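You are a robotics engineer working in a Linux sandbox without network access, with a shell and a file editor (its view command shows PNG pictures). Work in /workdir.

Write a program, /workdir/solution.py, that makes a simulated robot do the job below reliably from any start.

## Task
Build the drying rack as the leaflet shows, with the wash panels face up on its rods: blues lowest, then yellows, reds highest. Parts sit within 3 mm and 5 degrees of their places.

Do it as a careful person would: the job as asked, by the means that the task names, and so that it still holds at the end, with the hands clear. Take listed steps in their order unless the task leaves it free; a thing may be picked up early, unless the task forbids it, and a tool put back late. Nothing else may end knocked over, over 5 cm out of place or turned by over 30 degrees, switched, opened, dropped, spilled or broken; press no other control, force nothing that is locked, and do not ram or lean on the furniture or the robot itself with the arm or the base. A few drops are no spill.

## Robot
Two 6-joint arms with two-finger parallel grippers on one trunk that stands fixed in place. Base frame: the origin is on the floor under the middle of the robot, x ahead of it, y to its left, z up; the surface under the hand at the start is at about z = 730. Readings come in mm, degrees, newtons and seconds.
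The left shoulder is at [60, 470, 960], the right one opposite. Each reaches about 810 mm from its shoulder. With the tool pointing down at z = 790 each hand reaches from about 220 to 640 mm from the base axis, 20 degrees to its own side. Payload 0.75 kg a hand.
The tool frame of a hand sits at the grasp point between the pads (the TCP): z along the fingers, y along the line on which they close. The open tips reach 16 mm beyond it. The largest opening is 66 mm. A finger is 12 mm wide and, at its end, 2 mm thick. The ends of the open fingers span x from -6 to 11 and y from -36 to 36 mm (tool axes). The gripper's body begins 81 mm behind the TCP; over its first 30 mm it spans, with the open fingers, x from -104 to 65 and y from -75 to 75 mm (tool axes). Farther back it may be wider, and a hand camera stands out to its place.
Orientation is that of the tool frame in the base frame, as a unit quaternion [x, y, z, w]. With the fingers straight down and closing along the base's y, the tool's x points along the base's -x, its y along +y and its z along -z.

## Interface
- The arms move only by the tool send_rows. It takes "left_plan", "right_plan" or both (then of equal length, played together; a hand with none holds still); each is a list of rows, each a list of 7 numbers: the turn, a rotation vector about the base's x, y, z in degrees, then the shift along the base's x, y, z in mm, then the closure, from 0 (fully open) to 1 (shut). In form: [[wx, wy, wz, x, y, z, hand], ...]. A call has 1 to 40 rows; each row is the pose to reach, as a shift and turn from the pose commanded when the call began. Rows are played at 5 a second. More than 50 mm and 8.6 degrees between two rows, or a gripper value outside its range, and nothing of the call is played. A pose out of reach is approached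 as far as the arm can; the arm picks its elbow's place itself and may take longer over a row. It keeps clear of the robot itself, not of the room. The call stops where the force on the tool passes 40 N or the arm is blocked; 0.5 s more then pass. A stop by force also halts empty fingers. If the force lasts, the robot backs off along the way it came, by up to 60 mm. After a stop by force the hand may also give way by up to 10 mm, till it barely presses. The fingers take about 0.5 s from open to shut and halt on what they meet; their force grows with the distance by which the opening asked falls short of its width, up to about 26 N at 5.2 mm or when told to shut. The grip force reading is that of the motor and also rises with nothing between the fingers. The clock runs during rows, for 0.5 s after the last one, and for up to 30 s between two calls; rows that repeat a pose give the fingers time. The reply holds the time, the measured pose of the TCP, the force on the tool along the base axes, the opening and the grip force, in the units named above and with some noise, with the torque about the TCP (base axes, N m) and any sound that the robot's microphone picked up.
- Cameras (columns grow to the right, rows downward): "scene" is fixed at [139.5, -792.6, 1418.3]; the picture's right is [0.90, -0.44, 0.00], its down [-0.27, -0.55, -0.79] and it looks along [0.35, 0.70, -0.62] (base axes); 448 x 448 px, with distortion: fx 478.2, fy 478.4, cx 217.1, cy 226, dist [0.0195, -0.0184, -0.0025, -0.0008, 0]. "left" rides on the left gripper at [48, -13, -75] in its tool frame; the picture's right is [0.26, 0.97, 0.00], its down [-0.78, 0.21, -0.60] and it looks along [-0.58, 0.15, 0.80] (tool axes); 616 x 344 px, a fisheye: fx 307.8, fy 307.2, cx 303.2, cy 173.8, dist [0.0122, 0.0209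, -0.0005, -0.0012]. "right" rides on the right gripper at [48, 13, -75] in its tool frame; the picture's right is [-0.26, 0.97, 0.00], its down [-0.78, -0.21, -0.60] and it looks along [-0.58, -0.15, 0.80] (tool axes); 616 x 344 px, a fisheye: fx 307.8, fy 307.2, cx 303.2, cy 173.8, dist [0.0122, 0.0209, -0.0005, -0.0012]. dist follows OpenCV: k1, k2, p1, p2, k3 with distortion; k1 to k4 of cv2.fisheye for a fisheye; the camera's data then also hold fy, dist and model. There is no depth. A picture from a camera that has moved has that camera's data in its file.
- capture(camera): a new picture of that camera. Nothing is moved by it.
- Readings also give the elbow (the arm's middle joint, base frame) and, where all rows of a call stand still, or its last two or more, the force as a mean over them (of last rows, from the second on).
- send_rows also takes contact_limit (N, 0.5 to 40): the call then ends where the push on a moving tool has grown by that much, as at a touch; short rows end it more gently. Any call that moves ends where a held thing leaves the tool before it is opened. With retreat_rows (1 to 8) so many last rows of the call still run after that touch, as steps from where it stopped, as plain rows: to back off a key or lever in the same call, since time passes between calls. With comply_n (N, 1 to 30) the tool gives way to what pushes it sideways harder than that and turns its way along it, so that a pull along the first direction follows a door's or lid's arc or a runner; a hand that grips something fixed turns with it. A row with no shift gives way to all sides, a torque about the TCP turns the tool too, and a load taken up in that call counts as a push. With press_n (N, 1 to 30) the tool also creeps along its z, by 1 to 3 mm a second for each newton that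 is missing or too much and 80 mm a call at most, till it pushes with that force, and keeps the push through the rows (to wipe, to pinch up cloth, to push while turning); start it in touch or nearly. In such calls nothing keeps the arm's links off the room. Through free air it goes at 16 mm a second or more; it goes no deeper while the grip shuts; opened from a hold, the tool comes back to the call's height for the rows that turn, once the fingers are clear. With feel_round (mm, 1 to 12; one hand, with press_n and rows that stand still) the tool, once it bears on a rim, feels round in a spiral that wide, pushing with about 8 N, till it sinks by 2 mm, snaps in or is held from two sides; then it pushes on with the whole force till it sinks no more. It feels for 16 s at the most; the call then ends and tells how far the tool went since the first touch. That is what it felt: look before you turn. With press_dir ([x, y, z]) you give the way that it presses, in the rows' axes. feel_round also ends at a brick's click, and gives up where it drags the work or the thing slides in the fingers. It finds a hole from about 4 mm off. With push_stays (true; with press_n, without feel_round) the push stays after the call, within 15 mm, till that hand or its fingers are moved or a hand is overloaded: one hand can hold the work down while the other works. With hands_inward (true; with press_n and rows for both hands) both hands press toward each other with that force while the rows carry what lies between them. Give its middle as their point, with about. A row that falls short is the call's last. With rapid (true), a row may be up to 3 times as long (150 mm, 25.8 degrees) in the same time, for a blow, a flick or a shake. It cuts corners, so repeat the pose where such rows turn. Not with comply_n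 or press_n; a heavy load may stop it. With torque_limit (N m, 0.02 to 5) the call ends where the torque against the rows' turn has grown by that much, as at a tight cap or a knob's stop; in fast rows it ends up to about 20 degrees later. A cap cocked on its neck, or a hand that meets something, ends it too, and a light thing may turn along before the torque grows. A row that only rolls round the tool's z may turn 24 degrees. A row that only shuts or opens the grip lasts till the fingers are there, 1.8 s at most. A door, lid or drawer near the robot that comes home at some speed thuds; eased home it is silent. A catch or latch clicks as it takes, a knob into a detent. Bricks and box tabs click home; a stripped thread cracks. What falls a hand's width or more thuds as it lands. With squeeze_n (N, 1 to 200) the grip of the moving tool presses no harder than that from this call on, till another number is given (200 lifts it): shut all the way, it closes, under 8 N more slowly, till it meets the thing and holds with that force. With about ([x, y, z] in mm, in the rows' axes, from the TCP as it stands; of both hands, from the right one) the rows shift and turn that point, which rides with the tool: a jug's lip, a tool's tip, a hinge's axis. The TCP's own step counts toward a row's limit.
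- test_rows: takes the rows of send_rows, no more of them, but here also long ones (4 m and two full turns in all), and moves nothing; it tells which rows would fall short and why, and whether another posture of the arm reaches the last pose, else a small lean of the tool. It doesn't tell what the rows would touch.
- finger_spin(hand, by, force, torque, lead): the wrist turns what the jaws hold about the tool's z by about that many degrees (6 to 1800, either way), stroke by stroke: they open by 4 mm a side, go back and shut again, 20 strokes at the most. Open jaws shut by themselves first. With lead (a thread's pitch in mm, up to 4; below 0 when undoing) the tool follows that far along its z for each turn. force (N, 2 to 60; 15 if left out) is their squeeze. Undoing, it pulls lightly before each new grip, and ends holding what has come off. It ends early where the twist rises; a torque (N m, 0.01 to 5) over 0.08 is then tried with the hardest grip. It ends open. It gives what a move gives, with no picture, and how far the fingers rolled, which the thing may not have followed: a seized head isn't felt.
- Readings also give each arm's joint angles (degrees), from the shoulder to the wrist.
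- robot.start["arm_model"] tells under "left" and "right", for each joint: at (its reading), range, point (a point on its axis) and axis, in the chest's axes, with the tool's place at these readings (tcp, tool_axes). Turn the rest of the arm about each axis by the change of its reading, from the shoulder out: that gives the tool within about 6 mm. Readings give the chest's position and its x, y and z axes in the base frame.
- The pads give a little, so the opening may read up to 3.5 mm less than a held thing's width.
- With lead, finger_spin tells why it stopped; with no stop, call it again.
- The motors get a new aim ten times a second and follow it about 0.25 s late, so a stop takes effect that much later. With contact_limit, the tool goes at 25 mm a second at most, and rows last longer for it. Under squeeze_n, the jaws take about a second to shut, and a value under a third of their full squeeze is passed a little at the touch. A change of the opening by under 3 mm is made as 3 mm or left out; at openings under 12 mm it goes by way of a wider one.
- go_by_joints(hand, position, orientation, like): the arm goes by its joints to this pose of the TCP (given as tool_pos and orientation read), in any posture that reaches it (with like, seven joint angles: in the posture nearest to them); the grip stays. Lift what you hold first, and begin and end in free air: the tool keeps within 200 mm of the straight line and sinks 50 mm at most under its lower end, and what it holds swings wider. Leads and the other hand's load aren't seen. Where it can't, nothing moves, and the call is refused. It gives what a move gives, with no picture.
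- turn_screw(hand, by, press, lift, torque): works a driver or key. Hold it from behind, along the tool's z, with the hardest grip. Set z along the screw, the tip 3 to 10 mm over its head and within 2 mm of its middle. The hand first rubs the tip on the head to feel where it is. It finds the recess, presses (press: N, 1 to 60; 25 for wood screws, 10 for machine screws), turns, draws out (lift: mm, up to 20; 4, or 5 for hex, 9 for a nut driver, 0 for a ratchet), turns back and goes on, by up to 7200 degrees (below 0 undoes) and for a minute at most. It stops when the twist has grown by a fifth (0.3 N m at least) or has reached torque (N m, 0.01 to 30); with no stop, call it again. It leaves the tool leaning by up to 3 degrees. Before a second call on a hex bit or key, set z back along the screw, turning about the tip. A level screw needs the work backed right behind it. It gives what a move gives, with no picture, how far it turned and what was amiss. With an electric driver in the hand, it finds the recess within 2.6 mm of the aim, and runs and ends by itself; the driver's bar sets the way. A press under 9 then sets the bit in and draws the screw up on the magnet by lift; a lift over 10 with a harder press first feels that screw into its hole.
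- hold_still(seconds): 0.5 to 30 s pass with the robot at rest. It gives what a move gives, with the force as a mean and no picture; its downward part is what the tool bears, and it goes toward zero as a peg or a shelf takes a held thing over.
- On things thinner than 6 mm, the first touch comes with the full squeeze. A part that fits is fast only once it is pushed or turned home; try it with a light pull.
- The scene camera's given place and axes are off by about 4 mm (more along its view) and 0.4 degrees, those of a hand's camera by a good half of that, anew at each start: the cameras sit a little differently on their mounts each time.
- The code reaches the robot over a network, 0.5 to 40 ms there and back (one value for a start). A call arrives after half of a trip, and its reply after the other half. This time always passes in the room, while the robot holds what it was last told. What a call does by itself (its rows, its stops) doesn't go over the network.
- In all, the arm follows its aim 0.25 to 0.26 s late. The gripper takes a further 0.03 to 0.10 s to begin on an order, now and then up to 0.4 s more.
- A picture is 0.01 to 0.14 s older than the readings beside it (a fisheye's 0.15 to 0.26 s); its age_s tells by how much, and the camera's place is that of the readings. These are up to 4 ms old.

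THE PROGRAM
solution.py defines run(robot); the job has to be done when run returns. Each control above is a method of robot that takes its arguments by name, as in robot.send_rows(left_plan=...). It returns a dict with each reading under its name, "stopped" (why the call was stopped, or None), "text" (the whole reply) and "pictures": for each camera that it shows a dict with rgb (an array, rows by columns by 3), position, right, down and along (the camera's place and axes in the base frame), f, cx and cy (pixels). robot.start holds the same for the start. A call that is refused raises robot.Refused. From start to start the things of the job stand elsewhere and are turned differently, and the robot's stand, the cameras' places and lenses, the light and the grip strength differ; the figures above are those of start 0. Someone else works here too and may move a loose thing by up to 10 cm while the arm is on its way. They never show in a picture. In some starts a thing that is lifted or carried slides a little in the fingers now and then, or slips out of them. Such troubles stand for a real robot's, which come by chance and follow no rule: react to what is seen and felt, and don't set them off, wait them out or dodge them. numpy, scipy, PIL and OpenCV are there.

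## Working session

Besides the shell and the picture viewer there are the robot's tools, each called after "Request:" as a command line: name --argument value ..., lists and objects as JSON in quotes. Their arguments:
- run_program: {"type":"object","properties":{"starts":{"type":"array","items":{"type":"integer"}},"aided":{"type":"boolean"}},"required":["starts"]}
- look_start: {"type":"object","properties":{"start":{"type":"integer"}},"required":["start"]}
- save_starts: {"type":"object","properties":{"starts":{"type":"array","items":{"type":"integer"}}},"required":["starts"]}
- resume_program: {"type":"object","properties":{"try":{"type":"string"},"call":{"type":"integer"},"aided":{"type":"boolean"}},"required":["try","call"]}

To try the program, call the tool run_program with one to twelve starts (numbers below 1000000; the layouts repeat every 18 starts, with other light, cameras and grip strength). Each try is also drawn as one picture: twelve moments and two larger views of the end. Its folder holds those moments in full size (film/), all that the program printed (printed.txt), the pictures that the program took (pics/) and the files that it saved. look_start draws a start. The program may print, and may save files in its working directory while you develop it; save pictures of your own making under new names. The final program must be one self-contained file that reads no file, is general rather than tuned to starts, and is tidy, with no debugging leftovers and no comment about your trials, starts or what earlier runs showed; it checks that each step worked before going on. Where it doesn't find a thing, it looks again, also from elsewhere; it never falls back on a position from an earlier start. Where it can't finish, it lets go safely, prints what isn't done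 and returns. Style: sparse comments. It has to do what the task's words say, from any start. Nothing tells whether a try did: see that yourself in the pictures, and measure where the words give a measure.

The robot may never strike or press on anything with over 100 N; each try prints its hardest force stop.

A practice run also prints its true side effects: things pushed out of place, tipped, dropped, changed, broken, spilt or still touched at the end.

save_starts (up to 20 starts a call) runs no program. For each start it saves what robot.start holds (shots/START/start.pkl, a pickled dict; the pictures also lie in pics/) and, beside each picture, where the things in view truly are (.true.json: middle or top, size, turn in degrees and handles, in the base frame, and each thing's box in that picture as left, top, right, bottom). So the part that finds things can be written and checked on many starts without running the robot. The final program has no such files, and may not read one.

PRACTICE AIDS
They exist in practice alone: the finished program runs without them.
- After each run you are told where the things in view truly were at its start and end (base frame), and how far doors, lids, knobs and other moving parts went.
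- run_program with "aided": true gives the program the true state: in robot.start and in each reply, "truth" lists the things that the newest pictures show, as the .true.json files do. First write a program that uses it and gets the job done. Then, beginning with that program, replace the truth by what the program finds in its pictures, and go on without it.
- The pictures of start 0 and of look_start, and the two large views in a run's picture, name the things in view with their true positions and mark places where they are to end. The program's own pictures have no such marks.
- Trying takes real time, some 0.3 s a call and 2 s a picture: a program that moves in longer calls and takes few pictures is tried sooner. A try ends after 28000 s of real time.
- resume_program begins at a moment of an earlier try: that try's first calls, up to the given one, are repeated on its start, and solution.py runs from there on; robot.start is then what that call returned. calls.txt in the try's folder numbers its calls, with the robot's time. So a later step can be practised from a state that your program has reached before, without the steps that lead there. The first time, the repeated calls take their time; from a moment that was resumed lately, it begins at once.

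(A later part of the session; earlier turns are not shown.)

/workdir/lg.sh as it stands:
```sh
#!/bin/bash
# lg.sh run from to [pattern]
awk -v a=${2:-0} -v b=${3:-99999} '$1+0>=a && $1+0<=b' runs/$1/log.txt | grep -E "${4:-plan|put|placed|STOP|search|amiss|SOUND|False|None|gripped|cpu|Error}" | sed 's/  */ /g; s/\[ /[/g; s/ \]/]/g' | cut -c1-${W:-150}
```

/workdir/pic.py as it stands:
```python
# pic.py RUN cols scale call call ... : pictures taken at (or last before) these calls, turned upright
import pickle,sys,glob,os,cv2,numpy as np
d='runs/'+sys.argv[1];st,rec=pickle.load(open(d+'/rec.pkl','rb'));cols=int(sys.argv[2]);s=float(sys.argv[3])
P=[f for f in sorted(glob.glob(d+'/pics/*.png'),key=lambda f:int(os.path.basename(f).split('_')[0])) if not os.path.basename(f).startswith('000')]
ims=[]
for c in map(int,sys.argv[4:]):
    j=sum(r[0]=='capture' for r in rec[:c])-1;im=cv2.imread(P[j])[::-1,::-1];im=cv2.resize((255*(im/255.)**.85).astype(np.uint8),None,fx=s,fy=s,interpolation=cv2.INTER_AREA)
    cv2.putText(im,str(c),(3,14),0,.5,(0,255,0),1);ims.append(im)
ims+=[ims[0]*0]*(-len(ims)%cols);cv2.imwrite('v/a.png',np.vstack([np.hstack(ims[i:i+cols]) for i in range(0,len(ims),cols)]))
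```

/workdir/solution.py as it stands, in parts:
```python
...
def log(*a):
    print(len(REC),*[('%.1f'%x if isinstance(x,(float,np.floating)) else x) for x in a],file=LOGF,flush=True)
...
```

```bash
cd /workdir && cat s/d_view.py s/h_table.py
```

```text
# ---------------------------------------------------------------- pictures

# Doubt about a pose: along and about x, y and z, or else as six nudges.
LEVEL, RESTING, IN_NOTCH = (3, 3, 0.05, 0.05, 0.05, 3), (2, 2, 0.4, 0.3, 0.3, 1.5), (0.3, 0.01, 0.1, 0.05, 0.05, 0.1)
FREE = (4, 4, 3, 3, 3, 3)
# How far from its slot a part may seem to lie, so that it truly is within 3 mm.
LEEWAY = {SIDE: 2.5, CAP: 2.5, PANEL: 2.5, ROD: 2.1}


class Thing:
    """Something on the table, on the base or in a hand, whose pose the pictures refine."""

    def __init__(self, shape, T, doubt=LEVEL):
        self.shape, self.local, self.doubt = shape, T, doubt
        self.offset = np.zeros(6)
        self.holder = self.colour = None
        self.since, self.tries, self.leeway = 0, 0, LEEWAY.get(shape)

    @property
    def T(self):
        return self.holder.T @ self.local if self.holder else self.local

    @property
    def middle(self):
        return apply(self.T, self.shape.middle)[0]

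    def set(self, T, holder=None):
        self.local, self.holder, self.offset = inv(holder.T) @ T if holder else T, holder, np.zeros(6)

    def nudge(self, d):
        self.local = nudged(self.local, d)


class View:
    """One picture of a hand camera, with the arm's posture."""

    def __init__(self, arm, picture, number):
        self.arm, self.q, self.number = arm, arm.q, number
        self.f, self.c = np.array([picture['f'], picture['fy']]), np.array([picture['cx'], picture['cy']])
        self.dist = picture['dist']
        axes = rot(rotvec(np.stack([picture['right'], picture['down'], picture['along']], 1)))
        self.mount = inv(arm.chain.forward(self.q)) @ pose(picture['position'], axes)
        self.slack, self.offset, self.doubt = np.zeros(6), np.zeros(6), np.repeat([0.4, 0.12], 3)
        image = cv2.GaussianBlur(picture['rgb'].astype(np.float32), (0, 0), 0.8)
        self.image = (image * 256).astype(np.uint16)
        self.size = np.array(image.shape[1::-1])
        self.clear = np.ones(image.shape[:2], np.uint8)
        lens = inv(self.mount @ arm.mount_error())
        for finger in finger_points(arm.opening, 3, grow=arm.blur):
            for piece in np.concatenate([finger[1:], finger[:-1]], 1):
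                seen = apply(lens, piece)
                if seen[:, 2].max() > 0:
                    cv2.fillConvexPoly(self.clear, cv2.convexHull(self.project(seen).astype(np.int32)), 0)

    def nudge(self, d):
        self.slack = self.slack + d

    def tool(self):
        return nudged(self.arm.calibrated(self.q), self.slack)

    def camera(self):
        return self.tool() @ self.mount @ self.arm.mount_error()

    def project(self, P):
        r = np.hypot(P[..., 0], P[..., 1]) + 1e-9
        a = np.arctan2(r, P[..., 2])
        b, k = np.minimum(a * a, 2.5), self.dist
        return P[..., :2] * (a * (1 + b * (k[0] + b * (k[1] + b * (k[2] + b * k[3])))) / r)[..., None] * self.f + self.c

    def pixel(self, uv):
        u = np.clip(uv + 0.5, 0, self.size - 1).astype(np.intp)
        return u[..., 1], u[..., 0]

    def shows(self, uv):
        return ((uv > 2) & (uv < self.size - 3)).all(-1) & (self.clear[self.pixel(uv)] > 0)

    def sample(self, uv):
        uv = uv.astype(np.float32)
        return cv2.remap(self.image, uv, None, cv2.INTER_LINEAR, borderMode=cv2.BORDER_REPLICATE).astype(np.float32) / 256

    def match(self, uv, normal, reach, tone, greed):
        """Distance along each normal to the likeliest edge (NaN for none); a tone asks for a light or dark inside."""
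        step = max(0.5, reach / 10)
        s = np.arange(-reach - 2 * step, reach + 2.01 * step, step)
        line = uv[:, None] + normal[:, None] * s[:, None]
        profile = sum(self.sample(line + k * normal[:, None, ::-1] * [1, -1]) for k in (-1.5, 0, 1.5)) / 3
        change = profile[:, 2:] - profile[:, :-2]
        slope = norm(change, axis=2) * (tone[:, None] * change.sum(2) <= 0)
        before, here, after = slope[:, :-2], slope[:, 1:-1], slope[:, 2:]
        peak = (here >= before) & (here > after) & (here > 2 + 0.02 * profile[:, 2:-2].max(2))
        peak &= self.shows(line[:, 2:-2])
        score = peak * here ** greed * np.exp(-(s[2:-2] / reach) ** 2)
        best = np.arange(len(uv)), score.argmax(1)
        bend = np.minimum(before[best] - 2 * here[best] + after[best], -1e-6)
        distance = s[2:-2][best[1]] + step * (before[best] - after[best]) / (2 * bend)
        return np.where(score[best] > 0, distance, np.nan)


class Edges:
    """The edges of a thing that a view should show."""

    def __init__(self, view, thing, others, top_only=False):
        self.view, self.thing = view, thing
        camera, T = view.camera(), placed(thing, view)
        eye, lens = camera[:3, 3], inv(camera)
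        point, tangent, out = thing.shape.top if top_only else thing.shape.outline(apply(inv(T), eye)[0])
        point, tangent, out = apply(T, point), tangent @ T[:3, :3].T, out @ T[:3, :3].T
        keep = view.shows(view.project(apply(lens, point)))
        blockers = {thing, *others} if thing.shape is SIDE else {*others} - {thing}
        keep[keep] = ~hidden(view, eye, point[keep], blockers)
        self.point, seen = point[keep], apply(lens, point[keep])
        self.uv = view.project(seen)
        self.flow = np.stack([view.project(seen + 0.1 * axis) - self.uv for axis in camera[:3, :3]], 2) * 10
        self.normal = unit(np.einsum('nij,nj->ni', self.flow, tangent[keep]))[:, ::-1] * [1, -1]
        self.pull = np.einsum('ni,nij->nj', self.normal, self.flow)
        # Close to the lens, distances count in larger units than pixels.
        scale = np.where((self.pull * out[keep]).sum(1) < 0, -1, 1) * np.maximum(norm(self.pull, axis=1) / 2.8, 1)
        self.normal, self.pull = self.normal * scale[:, None], self.pull / scale[:, None]
        self.lengthwise = np.abs(tangent[keep] @ T[:3, 0]) > 0.9
        self.slop = thing.shape.slop * norm(self.pull, axis=1) * self.lengthwise
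        self.tone, self.greed = np.full(len(self), thing.shape.tone * top_only), 1.0 if top_only else 0.5
        if thing.shape is PANEL:
            self.tone = -np.sign((self.pull * (toward_margin(apply(inv(T), self.point)) @ T[:3, :3].T)).sum(1))

    def __len__(self):
        return len(self.point)

    def match(self, reach):
        return self.view.match(self.uv, self.normal, reach + self.slop.mean(), self.tone, self.greed)

    def hits(self):
        return np.abs(self.match(2.5)) < 1.1 + self.slop if len(self) else np.zeros(0, bool)

    def jacobian(self, origin):
        """Pixels along the normals for a nudge of the thing about the origin."""
        return np.c_[self.pull, np.radians(np.cross(self.point - origin, self.pull))]


def placed(thing, view):
    return view.tool() @ thing.local if view and thing.holder is view.arm else thing.T


def hidden(view, eye, points, things):
    covered = np.zeros(len(points), bool)
    rays = points - eye
    length = (rays * rays).sum(1)
    for thing in things:
        if view and thing.since > view.number:
            continue
        T = placed(thing, view)
        middle = T[:3, :3] @ thing.shape.middle + T[:3, 3] - eye
        share = np.clip(rays @ middle / length, 0, 1)
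        near = np.flatnonzero(norm(rays * share[:, None] - middle, axis=1) < thing.shape.radius)
        if len(near):
            inset = np.array([1, -1])[:, None] * (0.2 if thing.shape is not MAT else 1.5)
            cuts = (thing.shape.body + inset - (eye - T[:3, 3]) @ T[:3, :3]) / (rays[near] @ T[:3, :3] + 1e-9)[:, None, None]
            enter, leave = cuts.min(2).max(2), cuts.max(2).min(2)
            covered[near] |= ((enter < leave) & (enter < 1) & (leave > 0)).any(1)
    return covered


def in_sight(view, thing):
    camera = view.camera()
    middle = apply(inv(camera) @ placed(thing, view), thing.shape.middle)[0]
    distance = norm(middle)
    return (thing.since <= view.number and distance < 330 + thing.shape.radius
            and (distance < thing.shape.radius or angle(middle, Z) < 66 + np.degrees(np.arcsin(thing.shape.radius / distance))))


def adjust(unknowns, views, things, others, reaches):
    """Fits the unknowns (arms, views, things) to the things' edges in the views, with a narrowing reach in pixels."""
    pairs = [(view, thing) for view in views for thing in things if in_sight(view, thing)]
    spread = block_diag(*[u.doubt if np.ndim(u.doubt) == 2 else np.diag(u.doubt) for u in unknowns])
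    prior = np.linalg.inv(spread.T @ spread)
    ends = np.cumsum([len(u.offset) for u in unknowns])
    slot = {u: np.arange(end - len(u.offset), end) for u, end in zip(unknowns, ends)}
    for reach in reaches:
        information, push = prior.copy(), -prior @ np.concatenate([u.offset for u in unknowns])
        for view, thing in pairs:
            edges = Edges(view, thing, others, top_only=reach > 6 and thing.shape.tone != 0)
            blocks = [(slot[u], J) for u, J in sensitivities(edges) if u in slot] if len(edges) > 5 else []
            if not blocks:
                continue
            distance = edges.match(reach)
            good, scale = np.isfinite(distance), max(0.6, reach / 4) + edges.slop
            group = edges.lengthwise[good].astype(int)
            weight = 1 / (scale ** 2 + distance ** 2)[good] / (1 + np.bincount(group, minlength=2)[group] / 20)
            index, J = np.concatenate([b[0] for b in blocks]), np.hstack([b[1][good] for b in blocks])
            information[np.ix_(index, index)] += (J.T * weight) @ J
            push[index] += (J.T * weight) @ distance[good]
        step = np.linalg.solve(information, push)
        for u in unknowns:
            u.nudge(step[slot[u]])
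            u.offset = u.offset + step[slot[u]]


def sensitivities(edges):
    view, thing, arm = edges.view, edges.thing, edges.view.arm
    tool, camera = view.tool(), view.camera()
    own = edges.jacobian(placed(thing, view)[:3, 3])
    if thing.holder is arm:
        return [(thing, own @ np.kron(np.eye(2), tool[:3, :3]))]
    hand = -edges.jacobian(tool[:3, 3])
    joints = hand @ arm.chain.jacobian(view.q + arm.error[:6], tool[:3, 3] - arm.error[6:9])
    mount = -edges.jacobian(camera[:3, 3]) @ np.kron(np.eye(2), camera[:3, :3])
    blocks = [(view, hand), (arm, np.c_[joints, hand[:, :3], mount])]
    if thing.holder:
        below = thing.holder.T
        return blocks + [(thing, own @ np.kron(np.eye(2), below[:3, :3])), (thing.holder, edges.jacobian(below[:3, 3]))]
    return blocks + [(thing, own)]


def support(thing, views, others):
    """The shares of a thing's lengthwise and crosswise edges that the views bear out, and how many they show."""
    hits, counts = np.zeros(2), np.zeros(2)
    for edges in (Edges(view, thing, others) for view in views if in_sight(view, thing)):
        hit = edges.hits()
        hits += hit[edges.lengthwise].sum(), hit[~edges.lengthwise].sum()
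        counts += edges.lengthwise.sum(), (~edges.lengthwise).sum()
    return (hits / thing.shape.contrast + 1) / (counts + 2), counts


def evidence(thing, views, others):
    """How much of the pictures speaks for a pose; edges that fall on each other count once."""
    total = 0
    for edges in (Edges(view, thing, others) for view in views if in_sight(view, thing)):
        cells, hit = (edges.uv // 5) @ [1, 1000], edges.hits()
        total += len(set(cells[hit])) - 0.5 * len(set(cells[~hit]))
    return total


# ---------------------------------------------------------------- what is where

PARTS = {PANEL: 6, SIDE: 6, CAP: 2, ROD: 6}
HUES = {'ultramarine': 238, 'phthalo': 196, 'gamboge': 43, 'lemon': 58, 'scarlet': 4, 'rose': 340}
# How a part may rest: its turn, and the height that it rests at.
RESTS = {PANEL: [(UPRIGHT, MAT_Z + STANDS[PANEL][1]), (UPRIGHT, MAT_Z), (UPRIGHT, TABLE_Z)],
         ROD: [(UPRIGHT, MAT_Z + STANDS[ROD][1]), (UPRIGHT, MAT_Z), (UPRIGHT, TABLE_Z)],
         SIDE: [(UPRIGHT, MAT_Z), (UPRIGHT, TABLE_Z), (LYING, TABLE_Z), (LYING, MAT_Z)],
         CAP: [(UPRIGHT, MAT_Z), (UPRIGHT, TABLE_Z)]}


class Table:
    """The things on the table, as the hand cameras have shown them."""

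    def __init__(self, arms):
        self.arms, self.things, self.fixtures, self.stands = arms, [], [Thing(BODY, pose())], []
        self.mat = self.base = None
        self.pictures = 0

    def picture(self, arm):
        self.pictures += 1
        return View(arm, arm.robot.capture(camera=arm.name)['pictures'][arm.name], self.pictures)

    def parts(self, shape):
        return [thing for thing in self.things if thing.shape is shape]

    def area(self):
        """The mat and the table around it, whose near edge is close to the mat's."""
        corners = apply(self.mat.T, MAT.corners[0])[:, :2]
        return np.array([corners.min(0) - [45, 220], corners.max(0) + [190, 220]])

    def terrain(self, without=None):
        return Terrain([thing for thing in self.things + self.fixtures
                        if thing is not without and thing.holder not in self.arms])

    def calibrate(self, views):
        """Finds the base and the mat, and with them the errors of both arms."""
        for _, T in proposals(BASE, UPRIGHT, MAT_Z, views, 3):
            for arm in self.arms:
                arm.error, arm.offset = np.zeros(15), np.zeros(15)
            base = Thing(BASE, T, (30, 30, 0.05, 0.05, 0.05, 10))
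            adjust(self.arms + [base], views, [base], [], (45, 35, 25, 18, 12, 8))
            mat = Thing(MAT, proposals(MAT, UPRIGHT, TABLE_Z, views, 1)[0][1], (30, 30, 0.01, 0.001, 0.001, 5))
            adjust(self.arms + [base, mat], views, [base, mat], [base], (20, 15, 12, 8, 8, 5, 4, 3, 3, 2, 2))
            shares = [support(thing, views, [base])[0].mean() for thing in (base, mat)]
            log('calibrate', 100 * np.array(shares))  # dev
            if min(shares) > 0.55:
                self.mat, self.base, self.things = mat, base, [mat, base]
                return True
        return False

    def find_leaflet(self, views):
        """It leans behind the mat, on the plane where the print of all views comes to match."""
        def ink(foot, half):
            ys = np.arange(-half, half, 3.0)
            lines = overlay(views, foot @ pose(R=rot(Y * (LEAFLET_LEAN - 90))), np.arange(0, 150, 3.0), ys, self.things)[0]
            amount = np.convolve((np.abs(lines) ** 2).mean(0), np.ones(LEAFLET_WIDTH // 3), 'same')
            return amount.max(), foot @ pose(Y * ys[amount.argmax()])

        foot = ink(self.mat.T @ pose(X * (MAT.high[0] + 60)), 700)[1]
        for shift, turn in ((15, 0), (0, 4), (5, 0), (0, 1.5)):
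            tries = [ink(foot @ pose(X * k * shift, rot(Z * k * turn)), 270) for k in range(-3, 4)]
            foot = max(tries, key=lambda entry: entry[0])[1]
        self.fixtures.append(Thing(LEAFLET, foot))

    def align(self, view):
        """Lays a new view onto the known things, and follows the base, which slides easily."""
        self.base.doubt, self.base.offset = (2, 2, 0.05, 0.02, 0.02, 1), np.zeros(6)
        adjust([view, self.base], [view], [thing for thing in self.things if thing.holder not in self.arms],
               self.things, (7, 5, 4, 3, 2, 2))
        view.arm.slack = view.slack

    def rack(self):
        return [self.base] + [thing for thing in self.things if thing.holder is self.base and thing.shape in (SIDE, CAP)]

    def align_to_rack(self, views, without):
        for view in views:
            view.offset = np.zeros(6)
        adjust(views, views, [thing for thing in self.rack() if thing is not without], self.things, (3, 2, 2))

    def find_base(self, views):
        before = self.base.local
        for T in [before] + [T for _, T in proposals(BASE, UPRIGHT, MAT_Z, views, 4, self.area())]:
            self.base.local, self.base.doubt, self.base.offset = T, (10, 10, 0.05, 0.02, 0.02, 5), np.zeros(6)
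            adjust([self.base], views, self.rack(), self.things, (16, 11, 8, 5, 4, 3, 2, 2))
            if borne_out(self.rack(), views, self.things):
                return True
        self.base.local = before
        return False

    def on_rack(self, part):
        return inside(apply(inv(self.base.T) @ part.T, part.shape.skin), BASE.body + [[0, 0, 0], [0, 0, 300]], 3).any()

    def lift_out(self, part):
        """Corrects a fit that has sunk into the mat or the table."""
        sunk = -Terrain([self.mat]).room(part.T[None], part.shape.skin)[0, 0]
        part.set(raised(part.T, max(0, sunk)))

    def pinned(self, part):
        """Whether something lies on the part."""
        swept = np.vstack([apply(raised(part.T, dz), part.shape.skin) for dz in range(2, 20, 2)])
        return any(other.middle[2] > part.middle[2] + 2 and inside(apply(inv(other.T), swept), other.shape.body, -0.3).any()
                   for other in self.things[2:])

    def rests(self, shape, area):
        """How a part may lie there after a fall: on any face, on anything broad enough."""
        heights = self.terrain().under(grid(*(span(*ends, 3) for ends in area.T)))[:, 0]
        floors, counts = np.unique(np.round(heights[heights < MAT_Z + 150] / 3) * 3, return_counts=True)
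        turns = (UPRIGHT, LYING) if shape is SIDE else (UPRIGHT,)
        return RESTS[shape] + [(R, floor) for floor in floors[(counts > 50) & (floors > MAT_Z + 3)] for R in turns]

    def refine(self, views):
        for thing in self.things:
            thing.offset = np.zeros(6)
        adjust(self.arms + self.things + views, views, self.things, self.things, (4, 3, 2, 2))

    def name_panels(self, views):
        panels = [panel for panel in self.parts(PANEL) if panel.colour is None]
        names = [name for name in HUES if name not in [panel.colour for panel in self.parts(PANEL)]]
        hues = np.array([paint_hue(panel, views, self.things) for panel in panels])
        misfit = wrapped(hues[:, None] - np.array([HUES[name] for name in names])) ** 2
        for i, j in zip(*linear_sum_assignment(misfit)):
            panels[i].colour = names[j]
            log('panel', names[j], hues[i], panels[i].middle)  # dev

    def note_stands(self):
        for shape, (stand, height) in STANDS.items():
            for part in self.parts(shape):
                if abs(part.T[2, 3] - ROD_RADIUS * (shape is ROD) - MAT_Z - height) < 2:
                    self.fixtures.append(Thing(stand, part.T))
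                    self.stands.append((shape, part.T))

    def overlaps(self, thing):
        points = apply(thing.T, thing.shape.skin)
        if points[:, 2].min() < TABLE_Z - 4 or inside(apply(inv(self.mat.T), points), MAT.body, -4).any():
            return True
        return any(inside(apply(inv(other.T), points), other.shape.body, -1).mean() > 0.06
                   or norm(other.middle - thing.middle) < 8 for other in self.things[1:])

    def find(self, shape, views, area, rests, leaning):
        """Adds the missing parts of a shape that the views show; returns the likely places of others."""
        wanted, found, terrain = PARTS[shape] - len(self.parts(shape)), [], self.terrain() if leaning else None
        for R, floor in rests if wanted else []:
            for score, T in proposals(shape, R, floor, views, wanted + 2, area, 2.0, self.things[1:]):
                thing = Thing(shape, T)
                thing.since = views[0].number
                if not self.overlaps(thing):
                    shares = self.fit_found(thing, views, terrain)
                    found.append((shares.mean() + score * (1.5 if shape is ROD else 0.3), thing, shares, score))
        doubtful = []
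        for _, thing, shares, score in sorted(found, key=lambda entry: -entry[0]):
            if len(self.parts(shape)) < PARTS[shape] and not self.overlaps(thing):
                log('  found', shape.name, 100 * shares, 100 * score, thing.middle, rotvec(thing.T[:3, :3]), certain(shape, shares, score))  # dev
                if certain(shape, shares, score):
                    self.things.append(thing)
                else:
                    doubtful.append(thing.middle)
        return doubtful if len(self.parts(shape)) < PARTS[shape] else []

    def fit_found(self, thing, views, terrain):
        """Fits a part level, and with a terrain also leaning."""
        starts = [thing.T, thing.T @ pose(R=rot(Z * 180))] if thing.shape is PANEL else [thing.T]
        shares = fit(thing, sorted(starts, key=lambda T: -T[0, 0]), LEVEL, views, self.things)
        if terrain and 0.25 < shares.mean() < 0.72:
            level = thing.local
            starts = [terrain.rested(level, thing.shape)] + tilts(level, thing.shape)
            tilted = fit(thing, starts, FREE, views, self.things, (11, 8, 6, 4, 3, 2, 2))
            if tilted.mean() > shares.mean() + 0.1:
                return tilted
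            thing.local, thing.doubt = level, LEVEL
        return shares

    def find_all(self, views, area):
        """The plain cases first, so that they no longer hide the hard ones."""
        for shape in PARTS:
            self.find(shape, views, area, RESTS[shape][:1], False)
        return [place for shape in PARTS for place in self.find(shape, views, area, RESTS[shape], True)[:2]]

    def berths(self, shape, terrain, on_base, R=UPRIGHT):
        """Free places to put a part down between two grips, turned by R, each with a penalty."""
        yaws = range(-60, 61, 15) if shape is PANEL else range(0, 180, 15) if R is UPRIGHT else range(0, 360, 30)
        spots = grid(span(-140, 140, 10), span(-400, 400, 12), yaws)
        spots = spots[np.argsort(np.abs(spots[:, 1] + self.mat.T[1, 3]) + np.random.default_rng(0).uniform(0, 330, len(spots)))]
        corners = shape.boxes.reshape(-1, 3) @ R.T
        low, high = corners.min(0), corners.max(0)
        sole = grid(span(low[0], high[0], 8), span(low[1], high[1], 8), [0]) @ R
        poses = np.tile(np.eye(4), (len(spots), 1, 1))
        poses[:, :3, :3], poses[:, :2, 3] = rot(spots[:, 2:] * Z) @ R, spots[:, :2]
        poses = raised(self.mat.T @ poses, MAT_HEIGHT + (ROD_RADIUS if shape is ROD else -low[2]))
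        found = []
        for T in np.array_split(poses, 20):
            ground = terrain.under(apply(T, sole))
            floor = ground[..., 0].max(1)
            tight, snug, close = (ground[..., 2:5].max(1) > floor[:, None] + Terrain.MARGINS[2:5, 1] + 1).T
            free = (np.abs(floor - MAT_Z) < 1) | (np.abs(floor - MAT_Z - BASE_HEIGHT) < 1) & (shape is SIDE and on_base)
            free &= (ground[..., 0].min(1) > floor - 1) & ~tight
            found += zip(raised(T, (floor - MAT_Z)[:, None])[free], 3 * (shape in STANDS) + (3 * snug + close)[free])
        vacant = [T for kind, T in self.stands if kind is shape and terrain.under(apply(T, sole))[:, 0].max() < T[2, 3] + 2]
        return found[:300] + found[300::40] + [(T, 0) for T in vacant]

    def perches(self, height, terrain):
        """Free places on the rack's rods where a panel can wait for the other hand, each with a penalty."""
        found = []
        for x, y, yaw in grid((0, -12), span(-48, 48, 12), span(-40, 40, 10)):
            local = pose((x, y, height), rot(Z * yaw))
            T = self.base.T @ local
            if (np.abs(apply(local, PANEL.skin)[:, 1]).max() < STACK_Y - 14
                    and terrain.under(apply(T, PANEL.skin))[:, 2].max() < T[2, 3] + 4.5):
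                found.append((T, abs(x) / 12 + abs(yaw) / 20))
        return found


def borne_out(things, views, others):
    """Whether the views show these things where they are thought to be; None if they show too little of them."""
    hits, counts = np.sum([(shares * counts, counts) for shares, counts in (support(t, views, others) for t in things)], 0)
    if counts.sum() < 25:
        return None
    return bool((hits > 0.38 * counts)[counts > 12].all() and hits.sum() > 0.5 * counts.sum())


def certain(shape, shares, score):
    """Whether edges and colours leave no doubt that a thing is there."""
    return shares.min() > 0.53 and shares.mean() > (0.6 if shape is PANEL else 0.66) and score > (0.72 if shape is ROD else 0.25)
```

View /workdir/v/a.png

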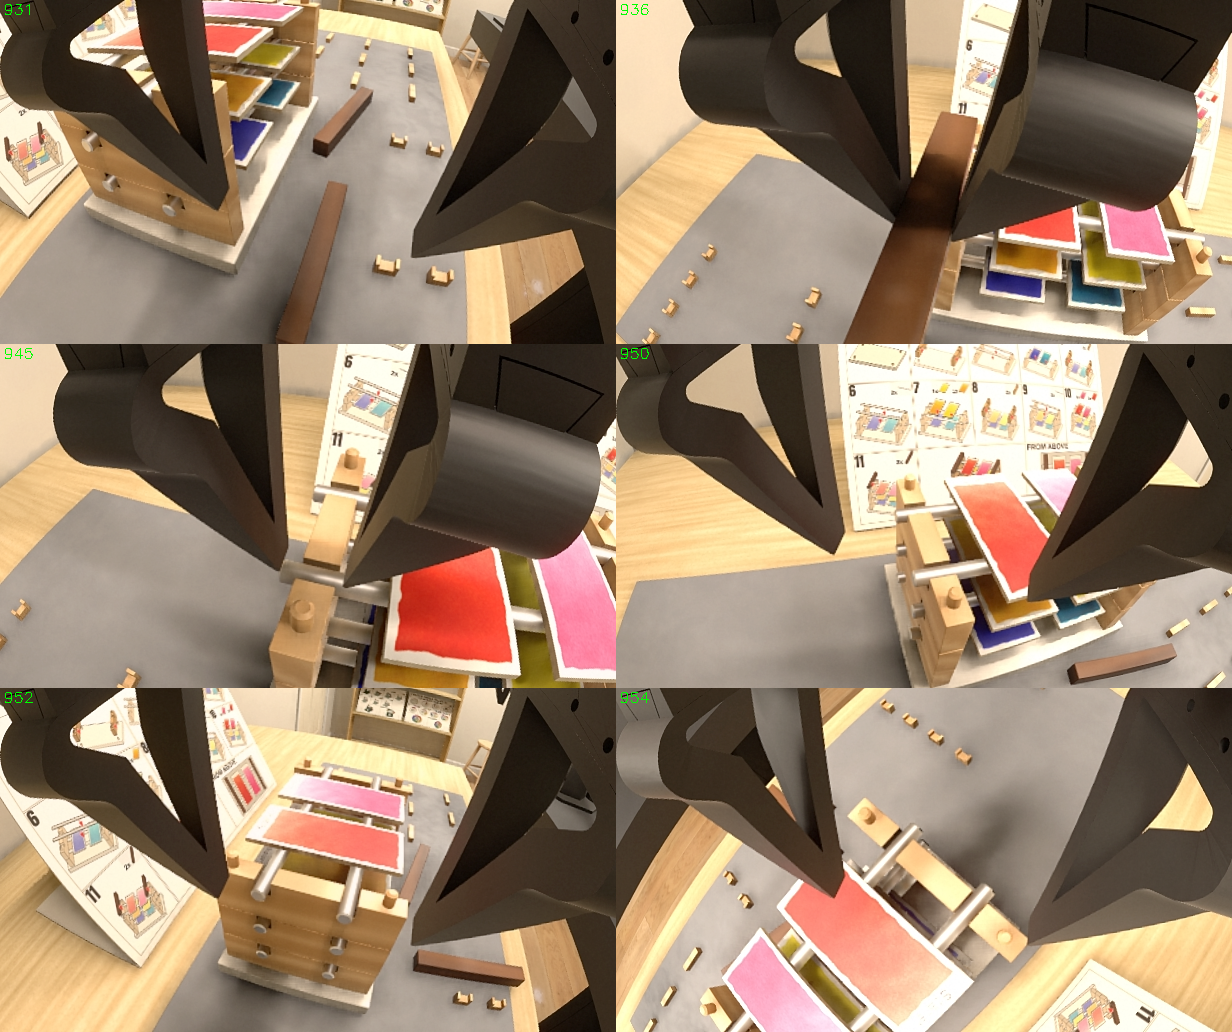

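```bash
cd /workdir && W=150 ./lg.sh 024_start65 625 860 "plan|put|placed|STOP|search|amiss|gripped|found.*True|in hand|caged" | head -60; python pic.py 024_start59 2 1 920 933; cp v/a.png v/b.png;  python pic.py 024_start65 2 1 641 647 655 661
```

```text
628 gripped 14.8 [0. -1.5 -0.3 0.2 0.1 -0.1]
630 in hand [90.5 88.5] [40. 24.] [0.4 -0.3 0.5 0.3 -0.2 0.1]
632 in hand [87.5 90.9] [30. 20.] [1.1 0.1 -1. 0.1 -0.2 -0.1]
636 put [0.2 0.1 15.3 -0.1 0. -0.3]
638 caged [-0.6 0.6 6.4 0.4 -3.1 0.4] [67.5 73.1] [81. 24.]
640 gripped 14.8 [-0.2 -0.7 -6.1 0.1 -3. -0.1]
642 STOPPED stopped in row 4 (left hand): the held thing left the tool; the commanded pose is now the measured one
645 search cap [507.3 101.1 877.6]
651 found cap [71.3 71.] 56.9 [505.8 83.2 874.8] [-0.1 0.4 2.7] True
653 plan the left cap, 126 mm up 17.0 True left from [506. 83.2 874.8] grasp [23. 0. 20.5 0. 0. 0.] 38
661 gripped 17.1 [0.3 -1.3 0.6 -0. 0. 0.2]
663 in hand [74.4 90.] [41. 8.] [0.4 0.2 3.6 -0.2 -2.8 0.3]
665 in hand [73.8 90.] [40. 8.] [0.4 0.2 4.2 -0.3 -3.3 0.2]
672 put [0. 0.3 13.9 0. 0.1 -0.1]
674 caged [-0.1 0.9 6.3 -1. 4.6 -0.6] [71.4 90.] [54. 8.]
676 gripped 17.1 [-0.3 -0.2 4.2 -1.6 1.3 -0.5]
679 in hand [74.5 90.] [45. 8.] [0.6 -0.3 7.3 -0.6 -7.6 -0.7]
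686 put [0.1 0.8 13.5 0.2 -0. -0.1]
688 caged [0. 1.4 10.9 -0.4 -0.2 0.6] [74.1 90.] [56. 8.]
690 gripped 17.1 [-3. 0.2 5.6 -1.1 -6.2 -0.4]
693 in hand [73.5 90.] [47. 8.] [0.3 -0.2 3.6 -0.6 -3.2 -0.2]
699 put [0. 0.2 15.2 -0.1 -0. -0.]
701 caged [0. 0.6 10.8 -0.8 0.1 -0.] [67.8 90.] [57. 8.]
703 gripped 16.7 [-3.2 -0.9 11.6 -1.8 -9.7 -0.2]
706 in hand [73.1 80.] [50. 8.] [-0. 0.1 4.5 -0.6 -4.5 0.3]
714 in hand [77.8 80.] [43. 8.] [-0.4 0.1 4.6 -0.3 -3.1 -0.4]
724 in hand [84.4 50.] [30. 8.] [-0.7 0.9 6.4 -0.9 -3.4 0.]
731 in hand [65.7 57.1] [33. 5.] [0.5 -0.7 4.7 2.8 3.8 -0.2]
744 placed [509.1 219.5 751.]
744 search cap [509.1 219.5 751.]
750 found cap [71.5 67.5] 69.1 [515.8 218.7 749.5] [-4.1 1.2 -29.6] True
752 plan the left cap, 126 mm up 9.0 True left from [515.4 218.9 751.6] grasp [-17. 0. 20.5 0. 0. 0.] 38
759 gripped 17.1 [1.3 -0.3 1.2 0.1 -0.4 0.]
761 in hand [74.3 90.] [68. 8.] [-0.2 0. 0.2 0.9 0.7 -0.3]
762 STOPPED stopped in row 7 (left hand): the held thing left the tool; the commanded pose is now the measured one
765 search cap [515.3 218.3 752.]
771 found cap [71.1 71.4] 69.1 [513.2 211.2 749.3] [-3.4 1.2 -32.9] True
773 plan the left cap, 126 mm up 9.0 True left from [513.4 209.8 751.7] grasp [-19. 0. 20.9 0. -12. 0.] 26
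779 gripped 17.1 [0.5 -2.4 -0.9 0.2 -0. -0.]
781 in hand [78.6 70.] [68. 8.] [0.4 -0.4 2.4 -1.8 -3.1 -0.5]
783 in hand [87.9 80.] [56. 8.] [0.4 -0.6 3.5 0.6 -1.4 -0.6]
792 put [0. -0.3 15.3 0.3 -0. 0.1]
794 caged [0.5 0.9 10.9 0.4 -0.4 0.] [70. 90.] [68. 8.]
796 gripped 17.5 [1.3 -2.2 2.7 0.5 -2.3 -0.9]
799 in hand [53.4 50.] [71. 8.] [-0.3 -0.3 1.3 0.6 3.2 -0.4]
804 put [-0.1 -0.7 14.9 -0.1 0. 0.3]
806 caged [0.3 -0.8 11.5 0.4 0.5 -0.3] [64.6 90.] [63. 8.]
808 gripped 17.1 [2.1 -1.5 4.1 0.8 1.3 -1.]
811 in hand [49.3 64.3] [71. 12.] [0.2 -0.1 2.7 0.6 1.7 0.]
814 put [2.1 0.1 15. 0.1 -0.2 0.2]
816 caged [1.9 -0.4 10.4 0.7 -0.7 -0.3] [75.3 83.3] [87. 10.]
818 gripped 17.1 [2.3 -1.1 6.3 1.5 2.4 -0.5]
821 in hand [47.1 70.6] [68. 15.] [0.1 -0.3 3.3 0. 2.5 0.]
826 put [-0.8 -0.1 14.6 -0.1 0.1 -0.]
828 caged [-0.6 -0.2 10.2 0.6 -0.6 -0.4] [70.4 71.4] [69. 12.]
830 gripped 17.1 [2.9 -1.6 8.3 0.7 4.4 -0.5]
833 in hand [46.8 63.2] [76. 14.] [0. 0. 0. 0. 0. 0.]
841 put [2.9 0.2 14.9 -0. -0.1 -0.1]
843 caged [3.7 -0.3 11.6 0.7 0.8 -0.7] [73.8 82.4] [82. 15.]
845 gripped 17.1 [3.6 -1.1 6.9 0.8 5.1 -0.7]
```

View /workdir/v/b.png

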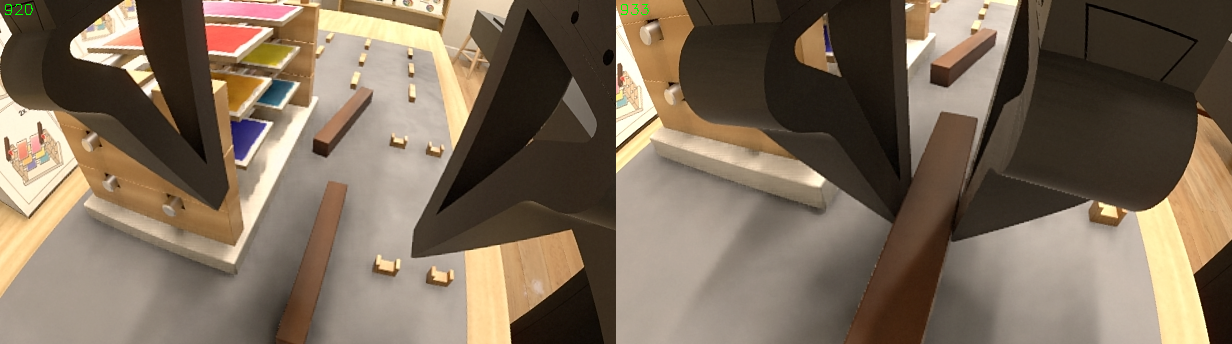

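View /workdir/v/a.png

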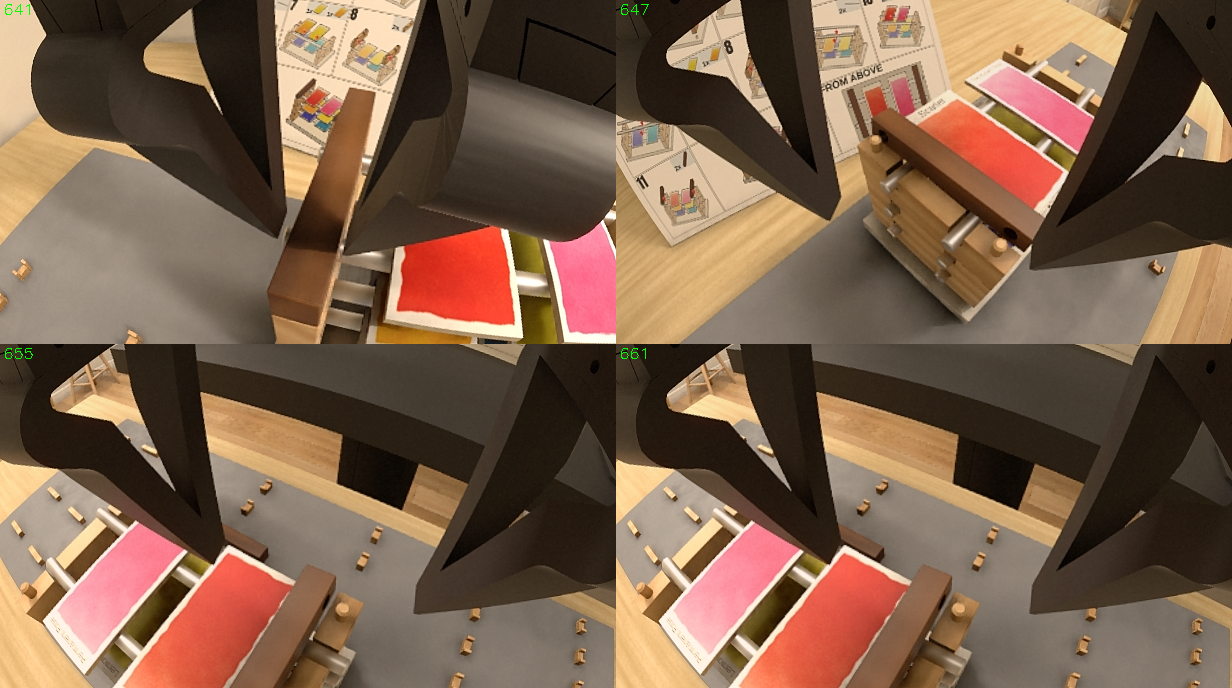

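```bash
cd /workdir
cat > t60.py <<'E'
import glob,re,pickle,numpy as np
for d in sorted(glob.glob('runs/0[12][0-9]_start*')):
    if int(d[5:8])<19: continue
    try: L=open(d+'/log.txt').read().splitlines()
    except: continue
    out=[];last=None;g=0
    for i,l in enumerate(L):
        if ' gripped ' in l: g=int(l.split()[0])
        if 'left the tool' in l:
            c=int(l.split()[0]);s=next((x for x in L[i:i+6] if ' search ' in x),None)
            if not s: out.append(f'{c}?');continue
            f=next((x for x in L[i:] if 'found' in x and 'True' in x),None)
            v=np.array(re.findall(r'-?\d+\.?\d*',s.split('[')[1]),float)
            out.append(f"{s.split()[2][0]}{c}+{c-g}z{v[2]:.0f}/{int(f.split()[0])-c if f else None}")
    if out: print(d[5:],' '.join(out))
E
python t60.py
```

```text
019_start20 s81+1z752/9 c710+3z752/10 c733+3z752/9
019_start21 r557+1z752/9 s690+3z752/10 r751+3z752/9 r773+3z752/20
019_start23 s100+1z770/10 s555+1z752/10 s588+1z752/10 c781+3z752/9
019_start28 s62+3z752/9 r333+1z752/9 p484+8z752/9 550? p774+3z752/10
020_start37 s59+1z752/9 r616+3z752/22 r916+3z752/9
020_start45 s126+5z770/9 s147+3z752/9 s624+3z752/122 r1062+3z752/9 r1291+3z752/19 1344?
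020_start50 r372+3z752/9
020_start51 r585+1z752/9
022_start45 s61+3z752/9 s79+1z752/9
023_start51 s63+6z770/9 s351+8z752/9 s592+3z752/9 s640+1z752/10
024_start58 r221+3z752/9
024_start59 r315+3z752/9 r528+1z752/9 s727+1z752/9 c1257+2z761/9 c1277+3z752/9
024_start60 s109+1z770/10 r154+3z752/9 s354+3z752/9
024_start65 c642+2z878/9 c762+3z752/9 c1065+1z752/10 c1090+3z752/10 c1232+4z878/9
```

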